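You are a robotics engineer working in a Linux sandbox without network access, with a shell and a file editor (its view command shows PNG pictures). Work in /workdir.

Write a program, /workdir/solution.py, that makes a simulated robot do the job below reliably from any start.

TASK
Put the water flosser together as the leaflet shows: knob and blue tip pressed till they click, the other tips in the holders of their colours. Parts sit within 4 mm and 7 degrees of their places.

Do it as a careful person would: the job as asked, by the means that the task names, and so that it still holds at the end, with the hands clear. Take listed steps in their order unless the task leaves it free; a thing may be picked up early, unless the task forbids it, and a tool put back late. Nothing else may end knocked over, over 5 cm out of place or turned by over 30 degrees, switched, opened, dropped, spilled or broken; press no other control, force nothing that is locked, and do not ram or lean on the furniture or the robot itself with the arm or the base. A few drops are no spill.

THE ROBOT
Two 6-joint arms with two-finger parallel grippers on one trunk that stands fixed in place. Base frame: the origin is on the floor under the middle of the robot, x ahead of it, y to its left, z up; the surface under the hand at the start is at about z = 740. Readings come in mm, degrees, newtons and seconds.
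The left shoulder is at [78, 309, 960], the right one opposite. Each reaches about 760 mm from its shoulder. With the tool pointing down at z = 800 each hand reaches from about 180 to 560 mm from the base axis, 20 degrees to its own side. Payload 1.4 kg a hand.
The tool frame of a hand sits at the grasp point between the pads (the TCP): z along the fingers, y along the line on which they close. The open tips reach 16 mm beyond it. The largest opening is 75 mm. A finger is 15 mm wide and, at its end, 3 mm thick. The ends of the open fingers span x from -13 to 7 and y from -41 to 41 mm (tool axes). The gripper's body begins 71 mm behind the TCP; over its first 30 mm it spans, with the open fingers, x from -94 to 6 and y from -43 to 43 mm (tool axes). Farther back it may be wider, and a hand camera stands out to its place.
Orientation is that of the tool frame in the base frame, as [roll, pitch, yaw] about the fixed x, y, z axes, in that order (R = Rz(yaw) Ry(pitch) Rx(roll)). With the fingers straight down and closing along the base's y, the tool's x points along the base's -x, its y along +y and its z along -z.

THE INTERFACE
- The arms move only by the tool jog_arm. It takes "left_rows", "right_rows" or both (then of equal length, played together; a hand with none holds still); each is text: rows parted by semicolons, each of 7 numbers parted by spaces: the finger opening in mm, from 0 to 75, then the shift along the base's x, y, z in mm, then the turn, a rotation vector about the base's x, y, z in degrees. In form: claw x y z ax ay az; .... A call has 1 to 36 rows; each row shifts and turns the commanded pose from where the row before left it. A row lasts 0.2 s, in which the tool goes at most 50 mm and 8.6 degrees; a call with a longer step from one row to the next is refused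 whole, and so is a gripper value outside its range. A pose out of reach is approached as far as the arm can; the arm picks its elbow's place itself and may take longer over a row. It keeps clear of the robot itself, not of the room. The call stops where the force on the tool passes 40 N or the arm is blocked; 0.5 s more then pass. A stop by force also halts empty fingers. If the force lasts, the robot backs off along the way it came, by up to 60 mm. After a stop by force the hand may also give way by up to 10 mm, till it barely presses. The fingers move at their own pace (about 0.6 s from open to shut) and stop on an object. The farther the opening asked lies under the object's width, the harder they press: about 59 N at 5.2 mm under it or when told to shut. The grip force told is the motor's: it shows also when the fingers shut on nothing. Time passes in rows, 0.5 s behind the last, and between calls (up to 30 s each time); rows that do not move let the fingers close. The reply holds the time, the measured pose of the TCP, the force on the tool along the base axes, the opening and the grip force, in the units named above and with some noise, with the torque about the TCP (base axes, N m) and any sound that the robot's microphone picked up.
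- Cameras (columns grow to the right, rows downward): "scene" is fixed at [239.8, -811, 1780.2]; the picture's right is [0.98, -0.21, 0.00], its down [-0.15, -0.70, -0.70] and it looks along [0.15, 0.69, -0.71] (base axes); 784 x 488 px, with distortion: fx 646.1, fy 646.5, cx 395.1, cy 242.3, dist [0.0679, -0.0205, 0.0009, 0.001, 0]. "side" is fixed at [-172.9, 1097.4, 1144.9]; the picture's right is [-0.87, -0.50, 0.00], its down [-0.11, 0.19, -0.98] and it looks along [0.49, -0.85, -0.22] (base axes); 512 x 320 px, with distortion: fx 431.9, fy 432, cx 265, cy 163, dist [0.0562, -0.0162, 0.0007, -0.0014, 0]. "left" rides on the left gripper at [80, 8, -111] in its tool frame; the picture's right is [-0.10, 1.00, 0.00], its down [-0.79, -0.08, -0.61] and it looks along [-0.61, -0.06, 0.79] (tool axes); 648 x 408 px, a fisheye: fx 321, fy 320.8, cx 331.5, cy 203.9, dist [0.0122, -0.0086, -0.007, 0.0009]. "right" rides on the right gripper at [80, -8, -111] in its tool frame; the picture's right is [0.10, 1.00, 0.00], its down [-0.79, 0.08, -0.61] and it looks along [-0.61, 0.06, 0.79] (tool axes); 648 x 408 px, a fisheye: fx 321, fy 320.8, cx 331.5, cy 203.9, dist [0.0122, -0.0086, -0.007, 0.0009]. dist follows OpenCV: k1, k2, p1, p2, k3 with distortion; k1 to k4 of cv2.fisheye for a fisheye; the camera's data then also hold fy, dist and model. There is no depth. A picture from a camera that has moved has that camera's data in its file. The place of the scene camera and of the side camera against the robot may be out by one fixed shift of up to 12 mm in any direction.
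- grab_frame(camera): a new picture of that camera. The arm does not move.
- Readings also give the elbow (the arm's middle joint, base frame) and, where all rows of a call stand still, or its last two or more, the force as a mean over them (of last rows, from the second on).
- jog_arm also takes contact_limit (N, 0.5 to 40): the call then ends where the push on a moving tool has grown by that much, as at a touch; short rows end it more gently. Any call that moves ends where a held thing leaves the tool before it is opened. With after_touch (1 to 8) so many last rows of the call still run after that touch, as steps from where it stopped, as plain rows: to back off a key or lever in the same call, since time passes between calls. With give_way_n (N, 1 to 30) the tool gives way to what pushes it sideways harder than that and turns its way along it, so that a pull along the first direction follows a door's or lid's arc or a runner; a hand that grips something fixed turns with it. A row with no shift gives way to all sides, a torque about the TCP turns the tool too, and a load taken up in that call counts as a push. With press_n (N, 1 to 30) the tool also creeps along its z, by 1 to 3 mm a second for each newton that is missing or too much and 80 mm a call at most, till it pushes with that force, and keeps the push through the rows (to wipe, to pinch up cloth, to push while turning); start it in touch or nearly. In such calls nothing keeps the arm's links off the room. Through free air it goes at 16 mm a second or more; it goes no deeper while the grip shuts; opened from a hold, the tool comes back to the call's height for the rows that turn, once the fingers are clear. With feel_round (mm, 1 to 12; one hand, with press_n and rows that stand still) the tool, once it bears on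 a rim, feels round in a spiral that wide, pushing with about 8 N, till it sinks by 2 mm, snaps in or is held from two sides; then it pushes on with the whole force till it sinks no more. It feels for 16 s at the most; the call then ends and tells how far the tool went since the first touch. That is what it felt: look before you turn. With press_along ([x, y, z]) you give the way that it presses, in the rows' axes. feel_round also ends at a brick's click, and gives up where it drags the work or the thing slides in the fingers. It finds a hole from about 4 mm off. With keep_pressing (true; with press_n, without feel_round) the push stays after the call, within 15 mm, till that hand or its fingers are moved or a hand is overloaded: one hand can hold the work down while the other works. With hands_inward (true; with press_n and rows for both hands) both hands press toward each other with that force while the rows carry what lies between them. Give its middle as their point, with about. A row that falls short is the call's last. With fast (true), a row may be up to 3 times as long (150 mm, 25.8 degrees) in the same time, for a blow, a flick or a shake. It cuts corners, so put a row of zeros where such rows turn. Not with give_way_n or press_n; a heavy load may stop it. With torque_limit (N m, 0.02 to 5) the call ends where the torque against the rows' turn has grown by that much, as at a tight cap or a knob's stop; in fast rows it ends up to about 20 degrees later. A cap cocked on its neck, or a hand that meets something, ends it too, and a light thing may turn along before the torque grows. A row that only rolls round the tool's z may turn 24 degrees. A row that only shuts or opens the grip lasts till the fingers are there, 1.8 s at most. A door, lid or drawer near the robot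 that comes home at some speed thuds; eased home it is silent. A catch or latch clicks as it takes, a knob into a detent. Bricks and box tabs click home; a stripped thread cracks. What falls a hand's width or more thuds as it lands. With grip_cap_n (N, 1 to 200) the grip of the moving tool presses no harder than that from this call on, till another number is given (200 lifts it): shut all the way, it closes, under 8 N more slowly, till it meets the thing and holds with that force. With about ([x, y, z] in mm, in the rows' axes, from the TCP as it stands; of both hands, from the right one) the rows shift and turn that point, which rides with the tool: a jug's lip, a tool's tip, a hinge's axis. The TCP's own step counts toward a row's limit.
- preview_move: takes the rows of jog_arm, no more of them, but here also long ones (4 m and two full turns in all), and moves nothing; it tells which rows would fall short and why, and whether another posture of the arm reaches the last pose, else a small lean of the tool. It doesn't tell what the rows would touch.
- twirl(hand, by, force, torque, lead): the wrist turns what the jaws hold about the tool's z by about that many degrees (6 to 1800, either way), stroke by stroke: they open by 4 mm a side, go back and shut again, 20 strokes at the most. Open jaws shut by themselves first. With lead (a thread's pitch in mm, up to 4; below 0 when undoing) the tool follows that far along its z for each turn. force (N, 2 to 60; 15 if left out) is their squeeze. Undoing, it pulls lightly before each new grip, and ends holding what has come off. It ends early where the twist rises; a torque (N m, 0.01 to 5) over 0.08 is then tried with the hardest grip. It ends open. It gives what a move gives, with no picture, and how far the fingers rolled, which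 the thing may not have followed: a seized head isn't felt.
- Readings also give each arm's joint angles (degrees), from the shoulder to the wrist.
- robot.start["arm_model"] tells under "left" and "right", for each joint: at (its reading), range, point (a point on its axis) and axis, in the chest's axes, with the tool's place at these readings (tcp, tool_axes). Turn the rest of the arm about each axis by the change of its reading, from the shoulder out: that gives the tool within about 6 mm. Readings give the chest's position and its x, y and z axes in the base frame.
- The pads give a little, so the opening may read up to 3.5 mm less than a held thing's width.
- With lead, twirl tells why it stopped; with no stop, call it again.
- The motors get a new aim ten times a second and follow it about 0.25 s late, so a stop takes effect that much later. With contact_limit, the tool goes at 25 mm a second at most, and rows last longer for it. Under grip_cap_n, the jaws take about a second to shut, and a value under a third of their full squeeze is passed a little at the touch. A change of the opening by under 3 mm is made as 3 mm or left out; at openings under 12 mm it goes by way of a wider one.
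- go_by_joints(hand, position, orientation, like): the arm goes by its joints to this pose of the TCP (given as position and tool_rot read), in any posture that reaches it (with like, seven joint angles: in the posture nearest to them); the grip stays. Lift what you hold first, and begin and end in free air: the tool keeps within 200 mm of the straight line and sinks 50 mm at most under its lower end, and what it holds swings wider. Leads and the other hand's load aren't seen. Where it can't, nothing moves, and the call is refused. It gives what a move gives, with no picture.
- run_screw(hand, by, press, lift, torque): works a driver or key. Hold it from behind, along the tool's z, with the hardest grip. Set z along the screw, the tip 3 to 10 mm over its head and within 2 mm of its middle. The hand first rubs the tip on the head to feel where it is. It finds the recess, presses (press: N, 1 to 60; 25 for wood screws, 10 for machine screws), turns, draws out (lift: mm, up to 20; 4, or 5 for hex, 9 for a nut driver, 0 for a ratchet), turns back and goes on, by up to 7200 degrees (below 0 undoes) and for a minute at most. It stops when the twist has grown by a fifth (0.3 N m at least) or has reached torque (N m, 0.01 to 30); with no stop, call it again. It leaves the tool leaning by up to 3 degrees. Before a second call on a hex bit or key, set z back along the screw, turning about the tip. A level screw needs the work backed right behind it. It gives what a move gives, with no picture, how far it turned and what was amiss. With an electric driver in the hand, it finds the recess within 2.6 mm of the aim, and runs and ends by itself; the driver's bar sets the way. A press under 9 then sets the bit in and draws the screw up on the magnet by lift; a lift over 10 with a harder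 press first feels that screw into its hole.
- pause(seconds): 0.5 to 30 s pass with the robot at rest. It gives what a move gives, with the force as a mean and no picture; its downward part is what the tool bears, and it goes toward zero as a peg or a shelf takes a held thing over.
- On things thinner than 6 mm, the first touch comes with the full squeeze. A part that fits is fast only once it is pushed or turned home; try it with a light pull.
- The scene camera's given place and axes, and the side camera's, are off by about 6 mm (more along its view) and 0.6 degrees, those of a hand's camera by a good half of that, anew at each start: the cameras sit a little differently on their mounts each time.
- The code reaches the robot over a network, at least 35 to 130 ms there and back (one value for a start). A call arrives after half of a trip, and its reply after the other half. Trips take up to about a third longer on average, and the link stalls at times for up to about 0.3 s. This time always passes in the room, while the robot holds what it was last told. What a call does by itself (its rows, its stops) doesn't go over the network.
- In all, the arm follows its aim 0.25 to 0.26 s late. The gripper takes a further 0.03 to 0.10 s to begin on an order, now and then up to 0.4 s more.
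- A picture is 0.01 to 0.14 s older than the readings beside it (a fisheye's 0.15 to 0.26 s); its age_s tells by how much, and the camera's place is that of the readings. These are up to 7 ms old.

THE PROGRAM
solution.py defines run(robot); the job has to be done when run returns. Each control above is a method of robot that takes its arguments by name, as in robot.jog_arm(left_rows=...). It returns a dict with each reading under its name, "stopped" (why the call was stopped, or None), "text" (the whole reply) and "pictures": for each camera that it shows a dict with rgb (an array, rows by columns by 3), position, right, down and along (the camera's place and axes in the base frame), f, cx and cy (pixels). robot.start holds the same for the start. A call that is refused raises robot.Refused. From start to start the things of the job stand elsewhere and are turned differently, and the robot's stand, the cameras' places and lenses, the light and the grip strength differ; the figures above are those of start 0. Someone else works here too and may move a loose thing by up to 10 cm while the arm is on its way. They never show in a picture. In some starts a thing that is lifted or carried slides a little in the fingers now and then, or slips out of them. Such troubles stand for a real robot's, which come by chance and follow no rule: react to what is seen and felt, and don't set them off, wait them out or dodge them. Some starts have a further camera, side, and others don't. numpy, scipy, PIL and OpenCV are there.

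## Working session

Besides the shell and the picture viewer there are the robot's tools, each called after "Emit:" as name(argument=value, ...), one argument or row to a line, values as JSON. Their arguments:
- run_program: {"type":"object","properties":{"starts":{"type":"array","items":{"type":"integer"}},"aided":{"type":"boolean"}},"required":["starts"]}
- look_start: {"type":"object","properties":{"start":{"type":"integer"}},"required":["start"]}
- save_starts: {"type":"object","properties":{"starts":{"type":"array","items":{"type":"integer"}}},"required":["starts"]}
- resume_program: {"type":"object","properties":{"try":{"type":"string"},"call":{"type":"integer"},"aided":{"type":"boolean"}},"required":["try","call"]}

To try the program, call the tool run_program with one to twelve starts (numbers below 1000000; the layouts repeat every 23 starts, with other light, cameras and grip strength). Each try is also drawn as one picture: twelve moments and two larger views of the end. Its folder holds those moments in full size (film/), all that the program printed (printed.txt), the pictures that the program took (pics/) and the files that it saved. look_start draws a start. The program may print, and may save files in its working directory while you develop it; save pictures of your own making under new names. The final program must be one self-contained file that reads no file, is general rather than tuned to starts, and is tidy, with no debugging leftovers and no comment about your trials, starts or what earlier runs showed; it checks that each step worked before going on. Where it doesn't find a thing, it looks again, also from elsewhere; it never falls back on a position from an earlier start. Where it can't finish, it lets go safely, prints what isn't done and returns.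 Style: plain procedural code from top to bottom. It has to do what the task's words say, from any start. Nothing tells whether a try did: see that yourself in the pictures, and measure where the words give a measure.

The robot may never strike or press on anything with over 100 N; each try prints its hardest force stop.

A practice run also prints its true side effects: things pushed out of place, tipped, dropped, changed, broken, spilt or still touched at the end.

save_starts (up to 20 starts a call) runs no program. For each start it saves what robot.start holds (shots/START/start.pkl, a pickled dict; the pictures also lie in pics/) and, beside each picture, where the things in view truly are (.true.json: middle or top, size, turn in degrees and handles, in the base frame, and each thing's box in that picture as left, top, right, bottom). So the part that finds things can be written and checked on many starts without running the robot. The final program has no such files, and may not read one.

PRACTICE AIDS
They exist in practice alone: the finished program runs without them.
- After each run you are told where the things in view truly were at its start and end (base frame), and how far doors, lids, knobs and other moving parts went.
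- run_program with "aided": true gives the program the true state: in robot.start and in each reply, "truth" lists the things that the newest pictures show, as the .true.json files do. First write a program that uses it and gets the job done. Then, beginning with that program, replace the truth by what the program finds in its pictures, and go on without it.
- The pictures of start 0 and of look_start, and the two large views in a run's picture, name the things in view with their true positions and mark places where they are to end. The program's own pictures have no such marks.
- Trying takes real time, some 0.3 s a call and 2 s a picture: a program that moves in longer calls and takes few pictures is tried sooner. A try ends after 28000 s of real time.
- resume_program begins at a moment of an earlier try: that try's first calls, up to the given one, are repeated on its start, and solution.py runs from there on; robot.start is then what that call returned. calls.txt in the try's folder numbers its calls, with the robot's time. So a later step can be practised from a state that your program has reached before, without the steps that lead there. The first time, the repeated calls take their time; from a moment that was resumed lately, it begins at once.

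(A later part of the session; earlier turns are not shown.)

```bash
cd /workdir && wc -l src/*.py && cat dev/build.sh && cat src/a_core.py
```

```text
  414 src/a_core.py
  581 src/b_vision.py
  310 src/c_plan.py
  202 src/d_move.py
  454 src/e_task.py
 1961 total
#!/bin/bash
cd /workdir
cat src/[a-z]_*.py > solution.py
if [ "$1" != final ]; then sed '/^def layout/,/^    return d/d' dev/tools.py >> solution.py; cat dev/tail.py >> solution.py; fi
python -c "import ast;ast.parse(open('/workdir/solution.py').read())" && wc -l solution.py
"""Put the water flosser together.

The places of the parts and the errors of arms and cameras are held in one Kalman filter, which is fed
by fitting the parts' outlines to pictures. Grips and paths are searched against a collision model.
Lengths are in mm, angles in degrees, poses are 4 x 4 frames.
"""
import collections
import copy
import itertools

import cv2
import numpy as np
from scipy.spatial.transform import Rotation

RAD = np.pi / 180
TABLE = 740.0
HANDS = ('left', 'right')
TIPS = ('blue', 'green', 'yellow', 'pink')


# ---------------------------------------------------------------- frames

def shift(x=0.0, y=0.0, z=0.0):
    p = np.stack(np.broadcast_arrays(x, y, z), -1)
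    T = np.tile(np.eye(4), p.shape[:-1] + (1, 1))
    T[..., :3, 3] = p
    return T


def turn(axis, angle):
    a = np.asarray(angle) * RAD
    i, j = ((1, 2), (2, 0), (0, 1))['xyz'.index(axis)]
    T = np.tile(np.eye(4), a.shape + (1, 1))
    T[..., i, i] = T[..., j, j] = np.cos(a)
    T[..., j, i], T[..., i, j] = np.sin(a), -np.sin(a)
    return T


def frame(position, axes):
    T = shift(*position)
    T[:3, :3] = Rotation.from_matrix(axes).as_matrix()
    return T


def inv(T):
    return np.linalg.inv(T)


def apply(T, points):
    return points @ np.swapaxes(T[..., :3, :3], -1, -2) + (T[..., None, :3, 3] if T.ndim > 2 else T[:3, 3])


def nudge(twist):
    return frame(twist[:3], Rotation.from_rotvec(twist[3:], degrees=True).as_matrix())


def twist_of(T):
    return np.r_[T[:3, 3], Rotation.from_matrix(T[:3, :3]).as_rotvec(degrees=True)]


def adjoint(T):
    """Carries a small twist in the axes of T over to the axes in which T is given."""
    A = np.zeros((6, 6))
    A[:3, :3] = A[3:, 3:] = T[:3, :3]
    A[:3, 3:] = np.cross(T[:3, 3], T[:3, :3].T).T * RAD
    return A


def length(v):
    return np.linalg.norm(v, axis=-1)


def ramp(x, low, high):
    return np.clip((x - low) / (high - low), 0, 1)


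def lean_of(T):
    return np.arccos(np.clip(T[2, 2], -1, 1)) / RAD


def yaw_of(T):
    return np.arctan2(T[1, 0], T[0, 0]) / RAD


def flat(T):
    """The pose set level on the table."""
    return shift(T[0, 3], T[1, 3], TABLE) @ turn('z', yaw_of(T))


def wrap(angle):
    return (angle + 180) % 360 - 180


# ---------------------------------------------------------------- arms

FOOT = {'left': shift(60, 300, 960), 'right': shift(60, -300, 960)}
SIDE = {'left': 1, 'right': -1}
UPPER_ARM, FOREARM, WRIST = 264.0, 252.2, 74.0
CHAIN = (('z', shift()), ('y', shift(20)), ('y', shift(z=UPPER_ARM)), ('y', shift(z=FOREARM)),
         ('x', shift(z=WRIST)), ('z', shift()))
TOOL = shift(44, 0, 166.3)
JOINT_LOW = np.array([-80, -45, 16, -68, -75, -110])
JOINT_HIGH = np.array([80, 105, 152, 96, 75, 110])
STIFFNESS = np.array([75, 75, 75, 27, 27, 27])      # N m per radian


def links(foot, q):
    """The frames of the six joints and of the tool."""
    out = [foot]
    for i, (axis, offset) in enumerate(CHAIN):
        out.append(out[-1] @ offset @ turn(axis, q[..., i]))
    return out[1:] + [out[-1] @ TOOL]


def joints_for(foot, tool):
    """Inverse kinematics; nan where the pose is out of reach."""
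    W = inv(foot) @ tool @ inv(TOOL)
    x, y, z = W[..., 0, 3], W[..., 1, 3], W[..., 2, 3]
    swing = np.arctan2(y, x) / RAD
    M = turn('z', -swing) @ W
    pitch = np.arctan2(M[..., 0, 2], M[..., 2, 2]) % (2 * np.pi)
    side = np.arcsin(np.clip(-M[..., 1, 2], -1, 1))
    roll = np.arctan2(M[..., 1, 0], M[..., 1, 1])
    u, v = np.hypot(x, y) - 20 - WRIST * np.sin(pitch), z - WRIST * np.cos(pitch)
    with np.errstate(invalid='ignore'):
        elbow = np.arccos((u * u + v * v - UPPER_ARM ** 2 - FOREARM ** 2) / (2 * UPPER_ARM * FOREARM))
    shoulder = np.arctan2(u, v) - np.arctan2(FOREARM * np.sin(elbow), UPPER_ARM + FOREARM * np.cos(elbow))
    return np.stack([swing * RAD, shoulder, elbow, pitch - shoulder - elbow, side, roll], -1) / RAD


def joint_twists(frames):
    """Twist in the base frame for one degree of each joint, as columns."""
    return np.array([adjoint(T)[:, 3 + 'xyz'.index(axis)] for T, (axis, _) in zip(frames, CHAIN)]).T


def weight_moments(q):
    """Shape of the weight's moment on each joint."""
    upper, fore, wrist = np.sin(np.cumsum(q[..., 1:4], -1) * RAD).T
    side = np.sin(q[..., 4] * RAD) * np.cos(q[..., 1:4].sum(-1) * RAD).T
    return np.array([0 * side, .58 * upper + .33 * fore + .13 * wrist, .33 * fore + .13 * wrist,
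                     .13 * wrist, -.06 * side, 0 * side]).T


# ---------------------------------------------------------------- things

def disc(colour, z0, z1, radius, bore=0.0, x=0.0, y=0.0, blur=0.0):
    return dict(colour=colour, middle=np.array([x, y, (z0 + z1) / 2]),
                half=np.array([radius, radius, (z1 - z0) / 2]), round=True, bore=bore, blur=blur)


def brick(colour, z0, z1, wide, deep, fillet=0.01, x=0.0, y=0.0):
    return dict(colour=colour, middle=np.array([x, y, (z0 + z1) / 2]),
                half=np.array([wide, deep, z1 - z0]) / 2, round=False, fillet=fillet, blur=0.0)


HOLDERS = {'green': (0, -38), 'yellow': (-36, -38), 'pink': (-72, -38)}
SEAT, CUP, SHAFT = (52, 22), (-52, 22), (55, -38)
LEAFLET_LEAN = turn('x', -30.5)

# Solids of each thing in its own frame. Those without a colour only take up room.
SOLIDS = {
    'base': [*[disc(colour, 44, 59.1, 8.3, 0, *xy) for colour, xy in HOLDERS.items()],
             brick('white', 0, 44, 190, 125, 8), disc('teal', 44, 56, 33.4, 29.8, *SEAT),
             disc('teal', 44, 68, 19.9, 15.8, *CUP), disc('steel', 44, 53.3, 2.9, 0, *SHAFT)],
    'block': [brick('wood', 0, 20, 190, 50)],
    'leaflet': [brick('white', 0, 297, 420, 2), brick(None, 0, 260, 420, 120, y=60)],
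    'tank': [disc('teal', 2, 104.6, 28, blur=.9), disc('steel', 3.2, 4.4, 6), disc(None, 0, 105, 29)],
    'wand': [disc('teal', 105.4, 119, 11.8), disc('white', 0, 103, 15), disc('steel', 29.6, 31.6, 15.2)],
    'lid': [disc('teal', 11.4, 24.5, 7.6), disc('white', 8.6, 10.6, 28.8), disc('white', .8, 9, 25.3)],
    'knob': [disc('teal', .3, 15.3, 13.1, blur=.25)],
    **{tip: [disc(tip, 14.4, 30, 7.1), disc(tip, 30, 75, 2.25), disc(tip, 0, 14, 3.5), disc(None, 75, 83, 4),
             *[disc(None, 83, 91, 3, y=y) for y in (-8, -3, 3, 8)]] for tip in TIPS},
}
THINGS = tuple(SOLIDS)

ORDER = ('knob', 'tank', 'lid', 'wand', 'blue', 'green', 'yellow', 'pink')
CLICKING = ('knob', 'blue')
# What each part goes onto, its frame there, and how far above that it first meets the rim.
PLACES = {'knob': ('base', shift(*SHAFT, 44), 9.3), 'tank': ('base', shift(*SEAT, 44), 12),
          'lid': ('tank', shift(z=97), 8), 'wand': ('base', shift(*CUP, 44), 24),
          'blue': ('wand', shift(z=105), 14),
          **{tip: ('base', shift(*xy, 45), 14) for tip, xy in HOLDERS.items()}}


# ---------------------------------------------------------------- the filter

NODES = THINGS + ('scene', 'left foot', 'right foot', 'left camera', 'right camera')
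ARM_TERMS = tuple(f'{hand} {term}' for hand in HANDS for term in ('offset', 'sag', 'wobble'))
SLOT = {name: slice(6 * i, 6 * i + 6) for i, name in enumerate(NODES + ARM_TERMS)}
WOBBLE = np.array([.15, .15, .15, .25, .25, .25])

cov = np.zeros((6 * len(SLOT), 6 * len(SLOT)))
parent = {}     # node -> the node that carries it, None for the room
rest = {}       # node -> its frame in that of its parent
error = {term: np.zeros(6) for term in ARM_TERMS}
read = {}       # hand -> joint angles as read
opening = {}    # hand -> width between the fingers
grasp = {}      # hand -> width at which it took what it holds
missing = set()     # things that weren't where they should have shown
FILTER = (cov, parent, rest, error, missing)


def restore(saved):
    saved = copy.deepcopy(saved)
    cov[:] = saved[0]
    for live, old in zip(FILTER[1:], saved[1:]):
        live.clear()
        live.update(old)


def bend(hand, q):
    """True joint angles less those read."""
    return error[hand + ' offset'] + error[hand + ' wobble'] + error[hand + ' sag'] * weight_moments(q)


def true_links(hand, q=None):
    q = read[hand] if q is None else q
    return links(rest[hand + ' foot'], q + bend(hand, q))


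def joints_to(hand, tool):
    """The readings at which the tool truly has this pose."""
    q = joints_for(rest[hand + ' foot'], tool)
    return q - bend(hand, q)


def pose(node):
    if node is None:
        return np.eye(4)
    return true_links(node)[-1] if node in HANDS else pose(parent[node]) @ rest[node]


def known(*left_out):
    return {name: pose(name) for name in THINGS if name in rest and name not in left_out}


def rides(node, carrier):
    return node == carrier or node in rest and rides(parent[node], carrier)


def held_by(hand):
    return next((name for name in THINGS if name in rest and parent[name] == hand), None)


def place_of(name):
    return pose(PLACES[name][0]) @ PLACES[name][1]


def height_of(name):
    return (inv(place_of(name)) @ pose(name))[2, 3]


def upright_in_place(name):
    """The part's frame in its carrier, were it home as it is turned now."""
    return PLACES[name][1] @ turn('z', yaw_of(inv(place_of(name)) @ pose(name)))


def fallen(T):
    return lean_of(T) > 20


def entered(name):
    """Whether the part has gone in past the rim of its place."""
    if name not in PLACES or PLACES[name][0] not in rest:
        return False
    T = inv(place_of(name)) @ pose(name)
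    over = length(T[:2, 3]) < (6 if name == 'knob' else 10 if name in HOLDERS else 14)
    return over and -9 < T[2, 3] < PLACES[name][2] - 3.5 and lean_of(T) < 15


def sensitivity(node):
    """Twist of the node in the base frame for a unit of each state."""
    if node is None:
        return np.zeros((6, len(cov)))
    if node in HANDS:
        J, twists = sensitivity(node + ' foot'), joint_twists(true_links(node))
        J[:, SLOT[node + ' offset']] = J[:, SLOT[node + ' wobble']] = twists
        J[:, SLOT[node + ' sag']] = twists * weight_moments(read[node])
        return J
    J = sensitivity(parent[node])
    J[:, SLOT[node]] = adjoint(pose(node))
    return J


def relative(node, other):
    """Twist of the node against the other, in the node's own axes, for a unit of each state."""
    return adjoint(inv(pose(node))) @ (sensitivity(node) - sensitivity(other))


def absorb(H, prior, twist, posterior):
    """Takes in that the twist H x, of the prior covariance, was found to have this mean and covariance."""
    gain = cov @ H.T @ np.linalg.inv(prior)
    step = gain @ twist
    cov[:] -= gain @ (prior - posterior) @ gain.T
    cov[:] = (cov + cov.T) / 2
    for node in rest:
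        rest[node] = rest[node] @ nudge(step[SLOT[node]])
    for term in error:
        error[term] += step[SLOT[term]]


def loosen(node, sigma, axes=None):
    """Adds doubt about the node's pose, along and about the given axes (else the room's, at the node)."""
    T = pose(node)
    A = adjoint(inv(T) @ (shift(*T[:3, 3]) if axes is None else axes)) * sigma
    cov[SLOT[node], SLOT[node]] += A @ A.T


def forget(node):
    cov[SLOT[node], :] = cov[:, SLOT[node]] = 0
    rest.pop(node, None)


def settle(node, carrier, local, sigma):
    """Starts the node afresh at this frame of its carrier."""
    forget(node)
    parent[node], rest[node] = carrier, local
    loosen(node, sigma)


def hand_over(node, carrier):
    """From now on the node rides with another carrier."""
    H, slot = relative(node, carrier), SLOT[node]
    rest[node], parent[node] = inv(pose(carrier)) @ pose(node), carrier
    cov[slot, :] = H @ cov
    cov[:, slot] = cov @ H.T


def reframe(node, T):
    """Takes T, given in the node's frame, as its frame from now on."""
    A, slot = adjoint(inv(T)), SLOT[node]
    rest[node] = rest[node] @ T
    cov[slot, :] = A @ cov[slot, :]
    cov[:, slot] = cov[:, slot] @ A.T


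def note_joints(hand, q):
    """Takes new joint readings; the arm's unexplained error wanders as it moves."""
    travel = np.abs(q - read.get(hand, q))
    keep = np.exp(-travel.max() / 40) * np.where(travel > .08, .97, 1)
    slot = SLOT[hand + ' wobble']
    error[hand + ' wobble'] *= keep
    cov[slot, :] *= keep[:, None]
    cov[:, slot] *= keep
    cov[slot, slot] += np.diag(WOBBLE ** 2 * (1 - keep ** 2))
    read[hand] = q


def tool_as_read(reply, hand):
    axes = Rotation.from_euler('xyz', reply[hand + '_tool_rot'], degrees=True).as_matrix()
    return frame(reply[hand + '_position'], axes)


def camera_as_read(picture):
    return frame(picture['position'], np.array([picture['right'], picture['down'], picture['along']]).T)


def doubt_arm(hand):
    """Adds as much doubt about the arm's errors as there is before any picture."""
    for term, sigma in (('offset', [.7, .9, .9, 2.3, 2, 2.3]), ('sag', [0, .7, 1, 2.5, 2, 0]), ('wobble', WOBBLE)):
        slot = SLOT[f'{hand} {term}']
        cov[slot, slot] += np.diag(np.square(sigma))


def start_filter(start):
    settle('scene', None, camera_as_read(start['pictures']['scene']), [8, 8, 8, .6, .6, .6])
    for hand in HANDS:
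        tool = tool_as_read(start, hand)
        doubt_arm(hand)
        note_joints(hand, joints_for(FOOT[hand], tool))
        opening[hand] = start[hand + '_grip_width']
        settle(hand + ' foot', None, FOOT[hand], [6, 6, 6, .7, .7, .7])
        settle(hand + ' camera', hand, inv(tool) @ camera_as_read(start['pictures'][hand]), [3, 3, 5, .4, .4, .4])


# ---------------------------------------------------------------- the robot's body, as balls

def ball_grid(xs, ys, zs, radius):
    return np.array([[x, y, z, radius] for x in xs for y in ys for z in zs], float)


def finger_balls():
    """One finger, its pad at y = 0."""
    balls = []
    for z in (14.3, 10.5, 6, 0, -7, -16, -27, -39, -51):
        radius = np.interp(z, [-50, 14.3], [14, 1.7])
        far = np.interp(z, [-47, -38, -22, 0, 16], [-94, -60, -40, -20, -7]) + radius
        balls += [[x, radius, z, radius] for x in np.linspace(6 - radius, far, int((6 - far) / (radius + 3)) + 1)]
    return np.array(balls)


FINGER = finger_balls()
PALM = np.vstack([ball_grid(np.linspace(-83, -5, 6), np.linspace(-32, 32, 5), [-70], 12.5),
                  ball_grid([-44], [0], [-105, -130, -155, -180], 32), ball_grid([-44], [0], [-205, -240], 42),
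                  ball_grid([-83], [0], [-95], 16), ball_grid([0, 20, 40, 60], [0], [-122], 12),
                  ball_grid([88], [-6, 6], [-120], 22)])
ARM_BALLS = {1: ball_grid([0], [0], np.linspace(0, UPPER_ARM, 6), 50),
             2: ball_grid([-20], [0], np.linspace(0, FOREARM, 7), 48),
             3: ball_grid([-45, -80], [0], [WRIST], 40)}


def hand_balls(width):
    finger = FINGER + [0, width / 2, 0, 0]
    return np.vstack([finger, finger * [1, -1, 1, 1], PALM])


def placed(T, balls):
    centres = apply(T, balls[:, :3])
    return np.concatenate([centres, np.broadcast_to(balls[:, 3:], centres.shape[:-1] + (1,))], -1)


def body_balls(frames, width):
    return np.concatenate([placed(frames[-1], hand_balls(width))]
                          + [placed(frames[i], balls) for i, balls in ARM_BALLS.items()], -2)
```

```bash
cd /workdir && cat src/e_task.py
```

```text
# ---------------------------------------------------------------- looking

VANTAGES = [(hand, shift(x, SIDE[hand] * y, z) @ turn('z', SIDE[hand] * bearing) @ turn('y', 180 - tilt))
            for x, y, z, bearing, tilt in ((380, 230, 970, -25, 0), (400, 150, 1000, -50, 25), (400, 380, 980, 10, 20),
                                           (330, 200, 1000, -65, 0), (330, 220, 990, 60, 5), (480, 200, 1020, -20, 20),
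                                           (330, 420, 990, -60, 5))
            for hand in HANDS]
counts = collections.Counter()      # how often each thing has been tried


def look(robot, camera, afar=False):
    """Takes a picture and updates everything that it shows."""
    view = make_view(robot.grab_frame(camera=camera)['pictures'][camera], camera)
    if afar:
        check_fingers(view)
    view['seen'] = register(view) if afar else track_all(view)
    return view


def lacking(names):
    return [name for name in names if name not in rest or name in missing]


def in_place(name):
    if lacking([name]) or parent[name] != PLACES[name][0]:
        return False
    T = inv(place_of(name)) @ pose(name)
    return name in clicked if name in CLICKING else length(T[:2, 3]) < 4 and T[2, 3] < 3.5 and lean_of(T) < 8


def find(views, name, anywhere=False):
    if search(views, name, anywhere):
        if name in TIPS and 'block' in rest and lean_of(pose(name)) < 20:
            reframe(name, turn('z', yaw_of(pose('block')) - yaw_of(pose(name))))
        if entered(name):
            hand_over(name, PLACES[name][0])
        else:
            clicked.discard(name)


def look_about(robot, hand, afar=False):
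    """Looks with the hand's camera and the scene's, and finds what stands on the table elsewhere than it did."""
    views = [look(robot, hand, afar), look(robot, 'scene')]
    for name in THINGS:
        if parent.get(name) is None and (lacking([name]) or views[0]['seen'][name] < 0):
            find(views, name)
    if 'tank' in rest and parent['tank'] is None and fallen(pose('tank')):
        check_tank_ends(views)
    return views


def tour(robot, vantages):
    """Takes the free hands in turn to these poses, or over them, and gives the views from each."""
    for hand, tool in vantages:
        tools = shift(z=[0, 40, 80]) @ tool
        if not held_by(hand) and travel(robot, hand, tools[np.isfinite(strain(joints_to(hand, tools)))], 75, 30):
            yield look_about(robot, hand, True)


def look_round(robot):
    """Looks at the table once with each hand, ready to see that a part in its place sits too high."""
    for name in ORDER:
        if in_place(name) and name not in CLICKING:
            settle(name, parent[name], upright_in_place(name), [.7, .7, 1.7, 1, 1, .1])
    list(itertools.islice(tour(robot, VANTAGES), 2))


def survey(robot, names):
    """Looks over the table till these things are found, standing or fallen."""
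    first = counts['surveys'] % 6
    counts['surveys'] += 1
    for views in tour(robot, VANTAGES[first:] + VANTAGES[:first]):
        for name in lacking(names):
            if parent.get(name) not in HANDS:
                find(views, name, True)
        if not lacking(names):
            return
    unseen = lacking(names)
    missing.difference_update(unseen)
    raise RuntimeError('not seen anywhere: ' + ', '.join(unseen))


def study_knob(robot):
    """Tells from views all round how the knob has come to rest: upright, upside down or on its side."""
    stances = np.array([shift(), shift(z=15.6) @ turn('x', 180),
                        *turn('z', np.arange(0, 360, 15)) @ shift(-7.8, 0, 13.1) @ turn('y', 90)])
    near = [(hand, shift(*pose('knob')[:3, 3]) @ turn('z', bearing) @ turn('y', 180 - tilt) @ shift(-20, 0, -110))
            for tilt, first in ((20, -150), (40, -120)) for hand in HANDS for bearing in range(first, 151, 50)]
    scores = np.zeros(len(stances))
    for views in itertools.islice(tour(robot, near + VANTAGES), 9):
        x, y, z = apply(pose('knob'), middle_of('knob'))
        frames = shift(x, y, TABLE + 44 * (z > TABLE + 35)) @ stances
        scores += [knob_evidence(views[0], T) for T in frames]
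    if scores.max() > .5:
        settle('knob', None, frames[scores.argmax()], [4, 4, .5, .3, .3, 8])


# ---------------------------------------------------------------- taking and leaving

def raised(hand, tool, most):
    """The pose raised by as much of this height as the arm reaches."""
    tools = shift(z=np.linspace(most, 0, 8)) @ tool
    return tools[np.argmax(strain(joints_to(hand, tools)) < strain(joints_to(hand, tool)) + 3)]


def check_still(name, before):
    if name in missing or length(twist_of(inv(before) @ pose(name))) > 25:
        raise RuntimeError(f'the {name} was not where it had been')


def approach(robot, name, plan):
    """Brings the open fingers round the part, by sight."""
    hand, before = plan['hand'], pose(name)

    def backed(distance):
        return pose(name) @ plan['grip'] @ shift(z=-distance)

    tried.append((hand, backed(0)))
    if not travel(robot, hand, [raised(hand, backed(BACK), up) for up in (70, 0)], open_width(plan['hold'][1])):
        raise RuntimeError(f'there was no clear way to the {name}')
    seen = look_about(robot, hand)[0]['seen'][name] > 0
    for distance in (BACK, BACK / 2.2, 0):
        if not seen and not distance:
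            missing.add(name)
        check_still(name, before)
        steer(robot, hand, backed(distance))
        seen |= look(robot, hand)['seen'][name] > 0
    for _ in range(3):
        off = np.abs((inv(backed(0)) @ pose(hand))[:3, 3])
        if off[1] < (2 if name == 'base' else .8) and off.max() < (3 if name == 'base' else 2):
            break
        home_in(robot, hand, pose(hand)[:3, 3], backed(0)[:3, 3], .8, 1.5)
        look(robot, hand)


def grip(robot, name, plan):
    """Closes the fingers on the part."""
    hand, (_, width, squeeze, _) = plan['hand'], plan['hold']
    set_claw(robot, hand, 0, squeeze)
    grasp[hand] = opening[hand]
    if abs(opening[hand] - width + 1) > min(3.5, width / 2):
        loosen(name, *upset(name))
        raise RuntimeError(f'the fingers missed the {name}')
    hand_over(name, hand)
    loosen(name, [.3, 1, .3, 2, .7, 2], pose(hand))
    look(robot, hand)


def lift(robot, name):
    hand = parent[name]
    steer(robot, hand, raised(hand, pose(hand), 40))
    look(robot, hand)


def withdraw(robot, hand):
    """Opens the fingers and backs off along them."""
    if claw[hand] == 0:
        set_claw(robot, hand, open_width(opening[hand] + 1))
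    tools = pose(hand) @ shift(z=np.linspace(-BACK, 0, 6))
    steer(robot, hand, tools[np.argmax(np.isfinite(strain(joints_to(hand, tools))))])


def let_go(robot, name, carrier, local, doubt):
    """Leaves the held thing at this frame of its carrier, and looks how it rests."""
    hand = parent[name]
    ease(robot, hand)
    settle(name, carrier, local, doubt)
    withdraw(robot, hand)
    return look_about(robot, hand)


def carry(robot, name, goal):
    """Takes the held part over the goal, in the attitude that suits the arm best. Gives that attitude."""
    hand = parent[name]
    attitudes, costs = ways_to_leave(name, goal)
    for i in np.argsort(costs)[:min(4, np.isfinite(costs).sum())]:
        tool = goal @ attitudes[i] @ inv(rest[name])
        if travel(robot, hand, [raised(hand, shift(z=PLACES[name][2] + 25) @ tool, up) for up in (40, 0)]):
            tried.append((hand, tool))
            look_about(robot, hand)
            return attitudes[i]
    raise RuntimeError(f'there was no clear way for the {name}')


def lay_aside(robot, name):
    """Lets the held part go, turned as it is, from as low over a free spot as the hand gets."""
    hand = parent[name]
    here = shift(*-pose(name)[:3, 3]) @ pose(hand)
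    tools = np.array([shift(z=height) @ spot @ turn('z', angle) @ here for height in range(4, 125, 5)
                      for spot in free_spots(name, 6) for angle in (0, -45, 45)])
    if not travel(robot, hand, tools[np.isfinite(strain(joints_to(hand, tools)))], None, 2):
        raise RuntimeError(f'there was no free spot for the {name}')
    let_go(robot, name, None, flat(pose(name)), [10, 10, .3, .5, .5, 10])


def set_down(robot, name):
    """Leaves the held part at a free spot on the table."""
    hand, plan = parent[name], plan_relay(name)
    dropped.add(name)
    if not np.isfinite(plan['cost']):
        lay_aside(robot, name)
        return
    goal = plan['goal'] @ carry(robot, name, plan['goal'])
    for height in (15, 4):
        steer(robot, hand, shift(z=height) @ goal @ inv(rest[name]), 8)
        look(robot, hand)
    send(robot, hand, leading(hand, line_to(hand, shift(z=-6) @ goal @ inv(rest[name])), 3)[0])
    let_go(robot, name, None, plan['goal'], [5, 5, .3, .5, .5, 10])


def drag_base(robot, plan):
    hand = plan['hand']
    approach(robot, 'base', plan)
    grip(robot, 'base', plan)
    tools = plan['path'] @ inv(pose('base')) @ pose(hand)
    postures = joints_to(hand, shift(z=pose(hand)[2, 3] - tools[:, 2, 3]) @ tools)
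    if np.isfinite(postures).all():
        send(robot, hand, leading(hand, list(postures[1:]), 10)[0])
    let_go(robot, 'base', None, flat(pose('base')), [4, 4, .3, .2, .2, 4])


# ---------------------------------------------------------------- putting parts on

SEATED = [.7, .7, .3, .4, .4, .1]      # the doubt about a part that is home
TRIALS = ((0, 0), (0, 0), (-1.8, 0), (1.8, 0), (0, 1.6), (0, -1.6), (-3.6, 0), (3.6, 0))


def dipped(hand, point, q, depth):
    """The posture at which the shoulder alone has let the point down by so much; it moves most steadily alone."""
    return q + np.eye(6)[1] * depth / -rates(hand, point, q)[2, 1]


def line_up(robot, name, attitude, aside):
    """Brings the held part to where the shoulder alone would dip it into the mouth of its place. Gives that mouth."""
    hand, rim = parent[name], PLACES[name][2]

    def mouth():
        return shift(*(turn('z', read[hand][0]) @ shift(*aside))[:3, 3]) @ place_of(name) @ shift(z=rim) @ attitude

    for height in (24, 7) if height_of(name) > rim + 25 else (7,):
        q = dipped(hand, mouth()[:3, 3], joints_to(hand, mouth() @ inv(rest[name])), -height)
        if not np.isfinite(q).all():
            raise RuntimeError(f'the place of the {name} was out of reach')
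        steer(robot, hand, true_links(hand, q)[-1])
        look(robot, hand if height > 7 else 'scene')
    for last in (False, False, False, True):
        look(robot, hand)
        point = pose(name)[:3, 3]
        way = rates(hand, point)[:, 1] / -rates(hand, point)[2, 1]
        gap = (point - mouth()[:3, 3])[2]
        if last or entered(name) or length(point + gap * way - mouth()[:3, 3]) < .6 and 2 < gap < 10:
            return mouth()[:3, 3]
        home_in(robot, hand, point, mouth()[:3, 3] - 6 * way, .45, 3)


def insert(robot, name, mouth):
    """Lets the part down through the mouth with a light push. Gives the tool's pose at which it would be home."""
    hand, point, rim = parent[name], pose(name)[:3, 3], PLACES[name][2]
    seat = dipped(hand, point, read[hand], point[2] - mouth[2] + rim)
    if length((true_links(hand, seat)[-1] @ rest[name])[:2, 3] - mouth[:2]) > 2.5:
        entry = dipped(hand, point, read[hand], point[2] - mouth[2] + 4)
        seat = joints_to(hand, shift(z=4 - rim) @ true_links(hand, entry)[-1])
        send(robot, hand, leading(hand, [entry], 3)[0])
    commands = leading(hand, [seat], 3)[0]
    send(robot, hand, commands + spaced([commands[-1], commands[-1] + lead(hand, point, np.array([0, 0, -3]))], 8))
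    return true_links(hand, seat)[-1]


def press(robot, name, seat, most):
    """Pushes down harder and harder, and against any drift, till the part has clicked or is home.

    An arm that is held far off its command for long counts as blocked, so the hard pushes are short ones."""
    hand = parent[name]
    for force in range(6, most + 1, 3):
        if name in clicked or name not in CLICKING and height_of(name) < 1.5 or hand in astray:
            break
        point, q = pose(name)[:3, 3], joints_to(hand, shift(z=max(0, pose(hand)[2, 3] - seat[2, 3])) @ seat)
        drift = (rates(hand, point) @ (read[hand] - q))[:2]
        command = at_ease(hand, q) + lead(hand, point, np.r_[np.clip(-.35 * drift, -2.5, 2.5), -force])
        if length((true_links(hand, command)[-1] - pose(hand))[:3, 3]) < 100:
            send(robot, hand, spaced([aim[hand], command], 12))
        else:
            send(robot, hand, spaced([aim[hand], command, command, aim[hand]], 35))


def jostle(name):
    """Allows that a push on the part has slid the base, or tilted its carrier in its seat."""
    loosen('base', [1.5, 1.5, 0, 0, 0, 1])
    if PLACES[name][0] != 'base':
        loosen(PLACES[name][0], [.3, .3, 0, 2.5, 2.5, 0])


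def press_home(robot, name, seat, most):
    """Presses the part that has entered its place all the way in, lets go and sees how it sits."""
    carrier = PLACES[name][0]
    press(robot, name, seat, 33 if name in CLICKING else most)
    height, doubt = (0, .3) if name in clicked else (max(0, height_of(name)), 2.5)
    local = upright_in_place(name)
    jostle(name)
    if parent[carrier] == 'base':
        settle(carrier, 'base', upright_in_place(carrier), SEATED)
    views = let_go(robot, name, carrier, local @ shift(z=height), [.7, .7, doubt, 1.5, 1.5, .1])
    if name == 'lid':
        check_lid(views)
    if in_place(name):
        settle(name, carrier, local, SEATED)
        tried.clear()
        if name not in clicked and max(view['seen'][name] for view in views) <= 0:
            missing.add(name)


def put(robot, name):
    """Puts the held part into its place."""
    hand, carrier = parent[name], PLACES[name][0]
    before = pose(carrier)
    attitude = carry(robot, name, place_of(name))
    for aside in TRIALS:
        check_still(carrier, before)
        mouth = line_up(robot, name, attitude, aside)
        if lean_of(inv(place_of(name) @ attitude) @ pose(name)) > 8:
            mouth = line_up(robot, name, attitude, aside)
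        seat = insert(robot, name, mouth)
        look(robot, hand)
        if not entered(name):
            press(robot, name, seat, 6)
            jostle(name)
            look(robot, hand)
        if name in clicked or entered(name):
            press_home(robot, name, seat, 12)
            return
        ease(robot, hand)
        steer(robot, hand, shift(z=12) @ pose(hand))
        loosen(name, *upset(name))
    raise RuntimeError(f'the {name} would not go in')


# ---------------------------------------------------------------- the job

def once_more(key, most):
    """Counts a try and tells whether it is one of so many in a row; after those, one is left out."""
    counts[key] += 1
    return counts[key] % (most + 1) > 0


def undone():
    """The parts that aren't in their places: one that is held first, then in the leaflet's order."""
    return sorted((name for name in ORDER if not in_place(name)), key=lambda name: parent.get(name) not in HANDS)


def take(robot, name):
    """Takes the part up and brings it to its place, or to where it can be taken better; or presses it home."""
    if name == 'knob' and name in dropped and not entered(name):
        study_knob(robot)
    plan = plan_transfer(name, pose(name), place_of(name), known())
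    relay = plan_relay(name) if plan['cost'] > 15 and not entered(name) else dict(total=np.inf)
    plan = relay if relay['total'] < min(plan['cost'], 60 if fallen(pose(name)) else 35) else plan
    if not np.isfinite(plan['cost']):
        tried.clear()
        missing.add(name)
        raise RuntimeError(f'no grip suited the {name}')
    hand = plan['hand']
    approach(robot, name, plan)
    if in_place(name):
        withdraw(robot, hand)
        return
    grip(robot, name, plan)
    if entered(name) and once_more(('press', name), 1):
        press_home(robot, name, shift(z=-max(height_of(name), 2)) @ pose(hand), 21)
    else:
        lift(robot, name)
        (set_down if plan is relay else put)(robot, name)


def step(robot, name):
    """Does the next thing that brings the part nearer to its place."""
    carrier, held = PLACES[name][0], parent.get(name) in HANDS
    needed = ['base', carrier] + [name] * (not held)
    if lacking(needed):
        survey(robot, needed)
    elif held and (name in clicked or entered(name)):
        press_home(robot, name, pose(parent[name]), 12)
    elif held:
        ready = carrier == 'base' or in_place(carrier)
        (put if ready and once_more(('put', name), 2) else set_down)(robot, name)
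    else:
        free = not rides('wand', 'base') and counts['strokes'] < 8
        stroke = plan_drag([part for part in undone() if part in rest]) if free else None
        if stroke:
            counts.update({'strokes': 1, name: -1})
            drag_base(robot, stroke)
        else:
            take(robot, name)


def recover(robot):
    """Gets the hands out of the way after a mishap."""
    for hand in HANDS:
        name = held_by(hand)
        if name == 'base':
            let_go(robot, name, None, flat(pose(name)), [4, 4, .3, .2, .2, 4])
        elif path_room(hand, read[hand][None], opening[hand])[0] < 25:
            if not name:
                withdraw(robot, hand)
            elif name not in clicked and not entered(name):
                ease(robot, hand)
                lift(robot, name)


def put_away(robot, hand, leave):
    """Ends with the hand empty and clear of the work."""
    name = held_by(hand)
    if name and (name in clicked or entered(name)):
        press_home(robot, name, pose(hand), 12)
    elif name:
        leave(robot, name)
    park(robot, hand)


def attempt(robot, action, *arguments):
    """Runs the action and, if it goes wrong, says so and recovers."""
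    try:
        for hand in list(astray):
            take_bearings(robot, hand)
        action(robot, *arguments)
    except (RuntimeError, ValueError, robot.Refused) as mishap:
        print('Mishap:', mishap)
        if action is not recover:
            attempt(robot, recover)


def run(robot):
    start_filter(robot.start)
    start_arms()
    for hand in HANDS:
        check_fingers(make_view(robot.start['pictures'][hand], hand))
    overview = make_view(robot.start['pictures']['scene'], 'scene')
    for name in THINGS:
        find([overview], name)
    attempt(robot, look_round)
    if lacking(THINGS):
        attempt(robot, survey, THINGS)
    front.append(min((T[0, 3] for T in known().values()), default=400))
    for _ in range(3):
        while undone() and counts[undone()[0]] < 16:
            counts[undone()[0]] += 1
            attempt(robot, step, undone()[0])
        attempt(robot, look_round)
        if not undone():
            break
    for leave, hand in itertools.product((set_down, lay_aside), HANDS):
        attempt(robot, put_away, hand, leave)
    print('Not done: ' + ', '.join(undone()) if undone() else 'The flosser is put together.')
```

```bash
cd /workdir && cat src/d_move.py
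```

```text
# ---------------------------------------------------------------- moving

WEIGHTS = {'tank': 1.2, 'wand': 1.5, 'lid': .3}     # N
PARKED = np.array([15, 0, 95, 75, 0, 0])
FINE = [1, 3, 4]    # the joints that make small corrections: shoulder, wrist pitch and wrist side
aim = {}        # hand -> joint angles as commanded
claw = {}       # hand -> opening as commanded
droop = {}      # hand -> command less reading, in the middle of each joint's friction
rub = {}        # hand -> degrees by which each joint trails its command when it bears no weight
kick = {}       # hand -> how far beyond its friction a pulse must go to start each fine joint, downward and upward
astray = set()  # hands whose command is in doubt after a stop
clicked = set()     # parts that were heard to click into their places
dropped = set()     # parts that have slipped out or been set down, and may have tumbled


def start_arms():
    for hand in HANDS:
        aim[hand], claw[hand], droop[hand] = read[hand], 75, np.zeros(6)
        rub[hand] = np.array([.45, .4, .45, .95, .75, .7])
        kick[hand] = np.array([[1.2, .5, .5]] * 2)


def note(reply):
    for hand in HANDS:
        note_joints(hand, joints_for(FOOT[hand], tool_as_read(reply, hand)))
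        opening[hand] = reply[hand + '_grip_width']
    heard = reply['text'].partition('heard:')[2]
    if 'click' in heard or 'snap' in heard:
        clicked.update(name for name in map(held_by, HANDS) if name in CLICKING)
    return reply


def rates(hand, point, q=None):
    """How a point that rides with the tool moves for one degree of each joint."""
    return (adjoint(shift(*-point)) @ joint_twists(true_links(hand, q)))[:3]


def lead(hand, point, force, q=None):
    """By how much the joints must be led for the point to press with the force."""
    return force @ rates(hand, point, q) / 1000 / RAD ** 2 / STIFFNESS


def at_ease(hand, q):
    """The command that holds the arm and its load at this posture, in the middle of the joints' friction."""
    weight = np.array([0, 0, WEIGHTS.get(held_by(hand), 0)])
    return q + droop[hand] + lead(hand, true_links(hand, q)[-1][:3, 3], weight, q)


def friction(hand, q):
    return rub[hand] + 1.75 * np.abs(weight_moments(q))


def spaced(corners, pace):
    """Postures along the corners, the tool going at most pace mm from one to the next."""
    out = []
    for a, b in zip(corners, corners[1:]):
        tools = links(np.eye(4), np.linspace(a, b, 9))[-1]
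        steps = np.array([twist_of(T) for T in inv(tools[:-1]) @ tools[1:]])
        size = 8 * max(length(steps[:, :3]).max(), 5.5 * length(steps[:, 3:]).max())
        out += list(np.linspace(a, b, int(size / pace) + 2)[1:])
    return out


def check_hold(hand):
    name = held_by(hand)
    if name and opening[hand] < .6 * grasp[hand]:
        settle(name, None, flat(pose(name)), [30, 30, .3, .2, .2, 6])
        missing.add(name)
        dropped.add(name)
        raise RuntimeError(f'the {name} slipped out of the {hand} hand')


def send(robot, hand, commands, **options):
    """Commands these joint angles in turn and lets the arm come to rest. Tells whether it ran to the end."""
    commands = spaced([aim[hand], *commands, commands[-1]], 44)
    for first in range(0, len(commands), 36):
        batch = [aim[hand], *commands[first:first + 36]]
        tools = links(FOOT[hand], np.array(batch))[-1]
        turns = Rotation.from_matrix((tools[1:] @ inv(tools[:-1]))[:, :3, :3]).as_rotvec(degrees=True)
        rows = np.c_[np.full(len(turns), claw[hand]), np.diff(tools[:, :3, 3], axis=0), turns]
        text = '; '.join(' '.join(f'{value:.3f}' for value in row) for row in rows)
        reply = note(robot.jog_arm(**{hand + '_rows': text}, **options))
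        stopped = reply['stopped'] or 'out of reach' in reply['text']
        aim[hand] = read[hand] if stopped else batch[-1]
        if stopped:
            astray.add(hand)
        check_hold(hand)
        if stopped:
            return False
    return True


def leading(hand, corners, pace):
    """Commands that take the joints along the corners, each led by its friction, and the way each last went."""
    at, way, commands = read[hand], np.zeros(6), []
    postures = [at, *spaced([at, *corners], pace)]
    for q in postures[1:-2] + spaced(postures[-3:], min(pace, 12)):
        moving = np.abs(q - at) > .1
        way = np.where(moving, np.sign(q - at), way)
        if not commands:
            commands.append(at_ease(hand, at) + way * friction(hand, at))
        at = np.where(moving, q, at)
        commands.append(at_ease(hand, at) + way * friction(hand, at))
    return commands, way


def drive(robot, hand, corners, pace):
    """Takes the joints along the corners through free air, and learns their friction from where they stop."""
    before = np.vstack([read[hand], *corners])
    commands, way = leading(hand, corners, pace)
    if not send(robot, hand, commands):
        raise RuntimeError(f'the {hand} arm was stopped on its way')
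    q = read[hand]
    slid = (way * (q - before)).max(0) > .4
    surprise = slid * np.clip(aim[hand] - at_ease(hand, q) - way * friction(hand, q), -1.2, 1.2)
    droop[hand] = np.clip(droop[hand] + .3 * surprise, -1.2, 1.2)
    rub[hand] = np.clip(rub[hand] + .2 * way * surprise, 0, 2)


def line_to(hand, tool):
    """Postures that take the tool straight to this pose."""
    here = pose(hand)
    twist = twist_of(inv(here) @ tool)
    count = int(max(length(twist[:3]), 4 * length(twist[3:])) / 20) + 1
    corners = joints_to(hand, np.array([here @ nudge(twist * (i + 1) / count) for i in range(count)]))
    if not ((corners > JOINT_LOW - 4) & (corners < JOINT_HIGH + 4)).all():
        raise RuntimeError(f'the {hand} hand was sent out of reach')
    return list(corners)


def steer(robot, hand, tool, pace=12):
    drive(robot, hand, line_to(hand, tool), pace)


def home_in(robot, hand, point, goal, across, along):
    """Brings a point that rides with the tool to the goal, to within so much across and along the shoulder's way.

    Joints that are led slowly stick and then jump, so the last millimetres are made by short pulses."""
    local, steered = apply(inv(pose(hand)), point), 0
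    for _ in range(12):
        point = apply(pose(hand), local)
        J = rates(hand, point)[:, FINE]
        need, sizes = np.linalg.solve(J, goal - point), length(J.T)
        sideways = length(np.cross(J.T, J[:, 0])) / sizes[0]
        off = np.abs(need) * np.r_[sizes[0], sideways[1:]] > [along, .7 * across, .7 * across]
        if not off.any():
            break
        if np.abs(need).max() > 1.3 and steered < 3:
            steered += 1
            steer(robot, hand, shift(*(goal - point)) @ pose(hand), 8)
            continue
        need, way, before = np.clip(need, -1.3, 1.3) * off, (need > 0).astype(int), read[hand]
        pulse = np.sign(need) * (friction(hand, before)[FINE] + kick[hand][way, [0, 1, 2]]) + 1.2 * need
        middle, axes = at_ease(hand, before), np.eye(6)[FINE]
        send(robot, hand, [middle, middle + pulse @ axes, middle + .7 * need @ axes])
        short = np.sign(need) * (need - (read[hand] - before)[FINE])
        kick[hand][way, [0, 1, 2]] += np.clip(np.where(short > .6 * np.abs(need), short + .1, short), -.5, .35) * off
        kick[hand] = np.clip(kick[hand], -.3, 2.2)


def set_claw(robot, hand, width, squeeze=200):
    claw[hand] = width
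    send(robot, hand, [at_ease(hand, read[hand])] * 5, grip_cap_n=squeeze)


def ease(robot, hand):
    """Takes the push out of the arm."""
    send(robot, hand, spaced([aim[hand], at_ease(hand, read[hand])], 15))


def take_bearings(robot, hand):
    """Gives the arm a command that is known again, after a stop."""
    tool = links(FOOT[hand], read[hand])[-1]
    angles = Rotation.from_matrix(tool[:3, :3]).as_euler('xyz', degrees=True)
    aim[hand] = read[hand]
    note(robot.go_by_joints(hand=hand, position=tool[:3, 3].tolist(), orientation=angles.tolist()))
    astray.discard(hand)


def park(robot, hand):
    """Draws the arm back to its own side, clear of everything."""
    goals = PARKED * [SIDE[hand], 1, 1, 1, 1, 1] + np.outer(range(4), [6 * SIDE[hand], -10, 0, 5, 0, 0])
    goal = goals[np.argmax(np.minimum(path_room(hand, goals, opening[hand]), 50))]
    corners = route(hand, goal, opening[hand]) if np.abs(goal - read[hand]).max() > 5 else None
    if corners is not None:
        drive(robot, hand, corners, 36)


def travel(robot, hand, tools, width=None, room=0):
    """Parks the other arm and goes by a clear way to the first pose with so much room. Tells whether there was one."""
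    park(robot, other_than(hand))
    span = max(opening[hand], width or 0)
    for goal in joints_to(hand, np.reshape(tools, (-1, 4, 4))):
        if np.isfinite(goal).all() and path_room(hand, goal[None], span)[0] > room:
            corners = route(hand, goal, span)
            if corners is not None:
                claw[hand] = claw[hand] if width is None else width
                drive(robot, hand, corners, 30)
                return True
    return False
```

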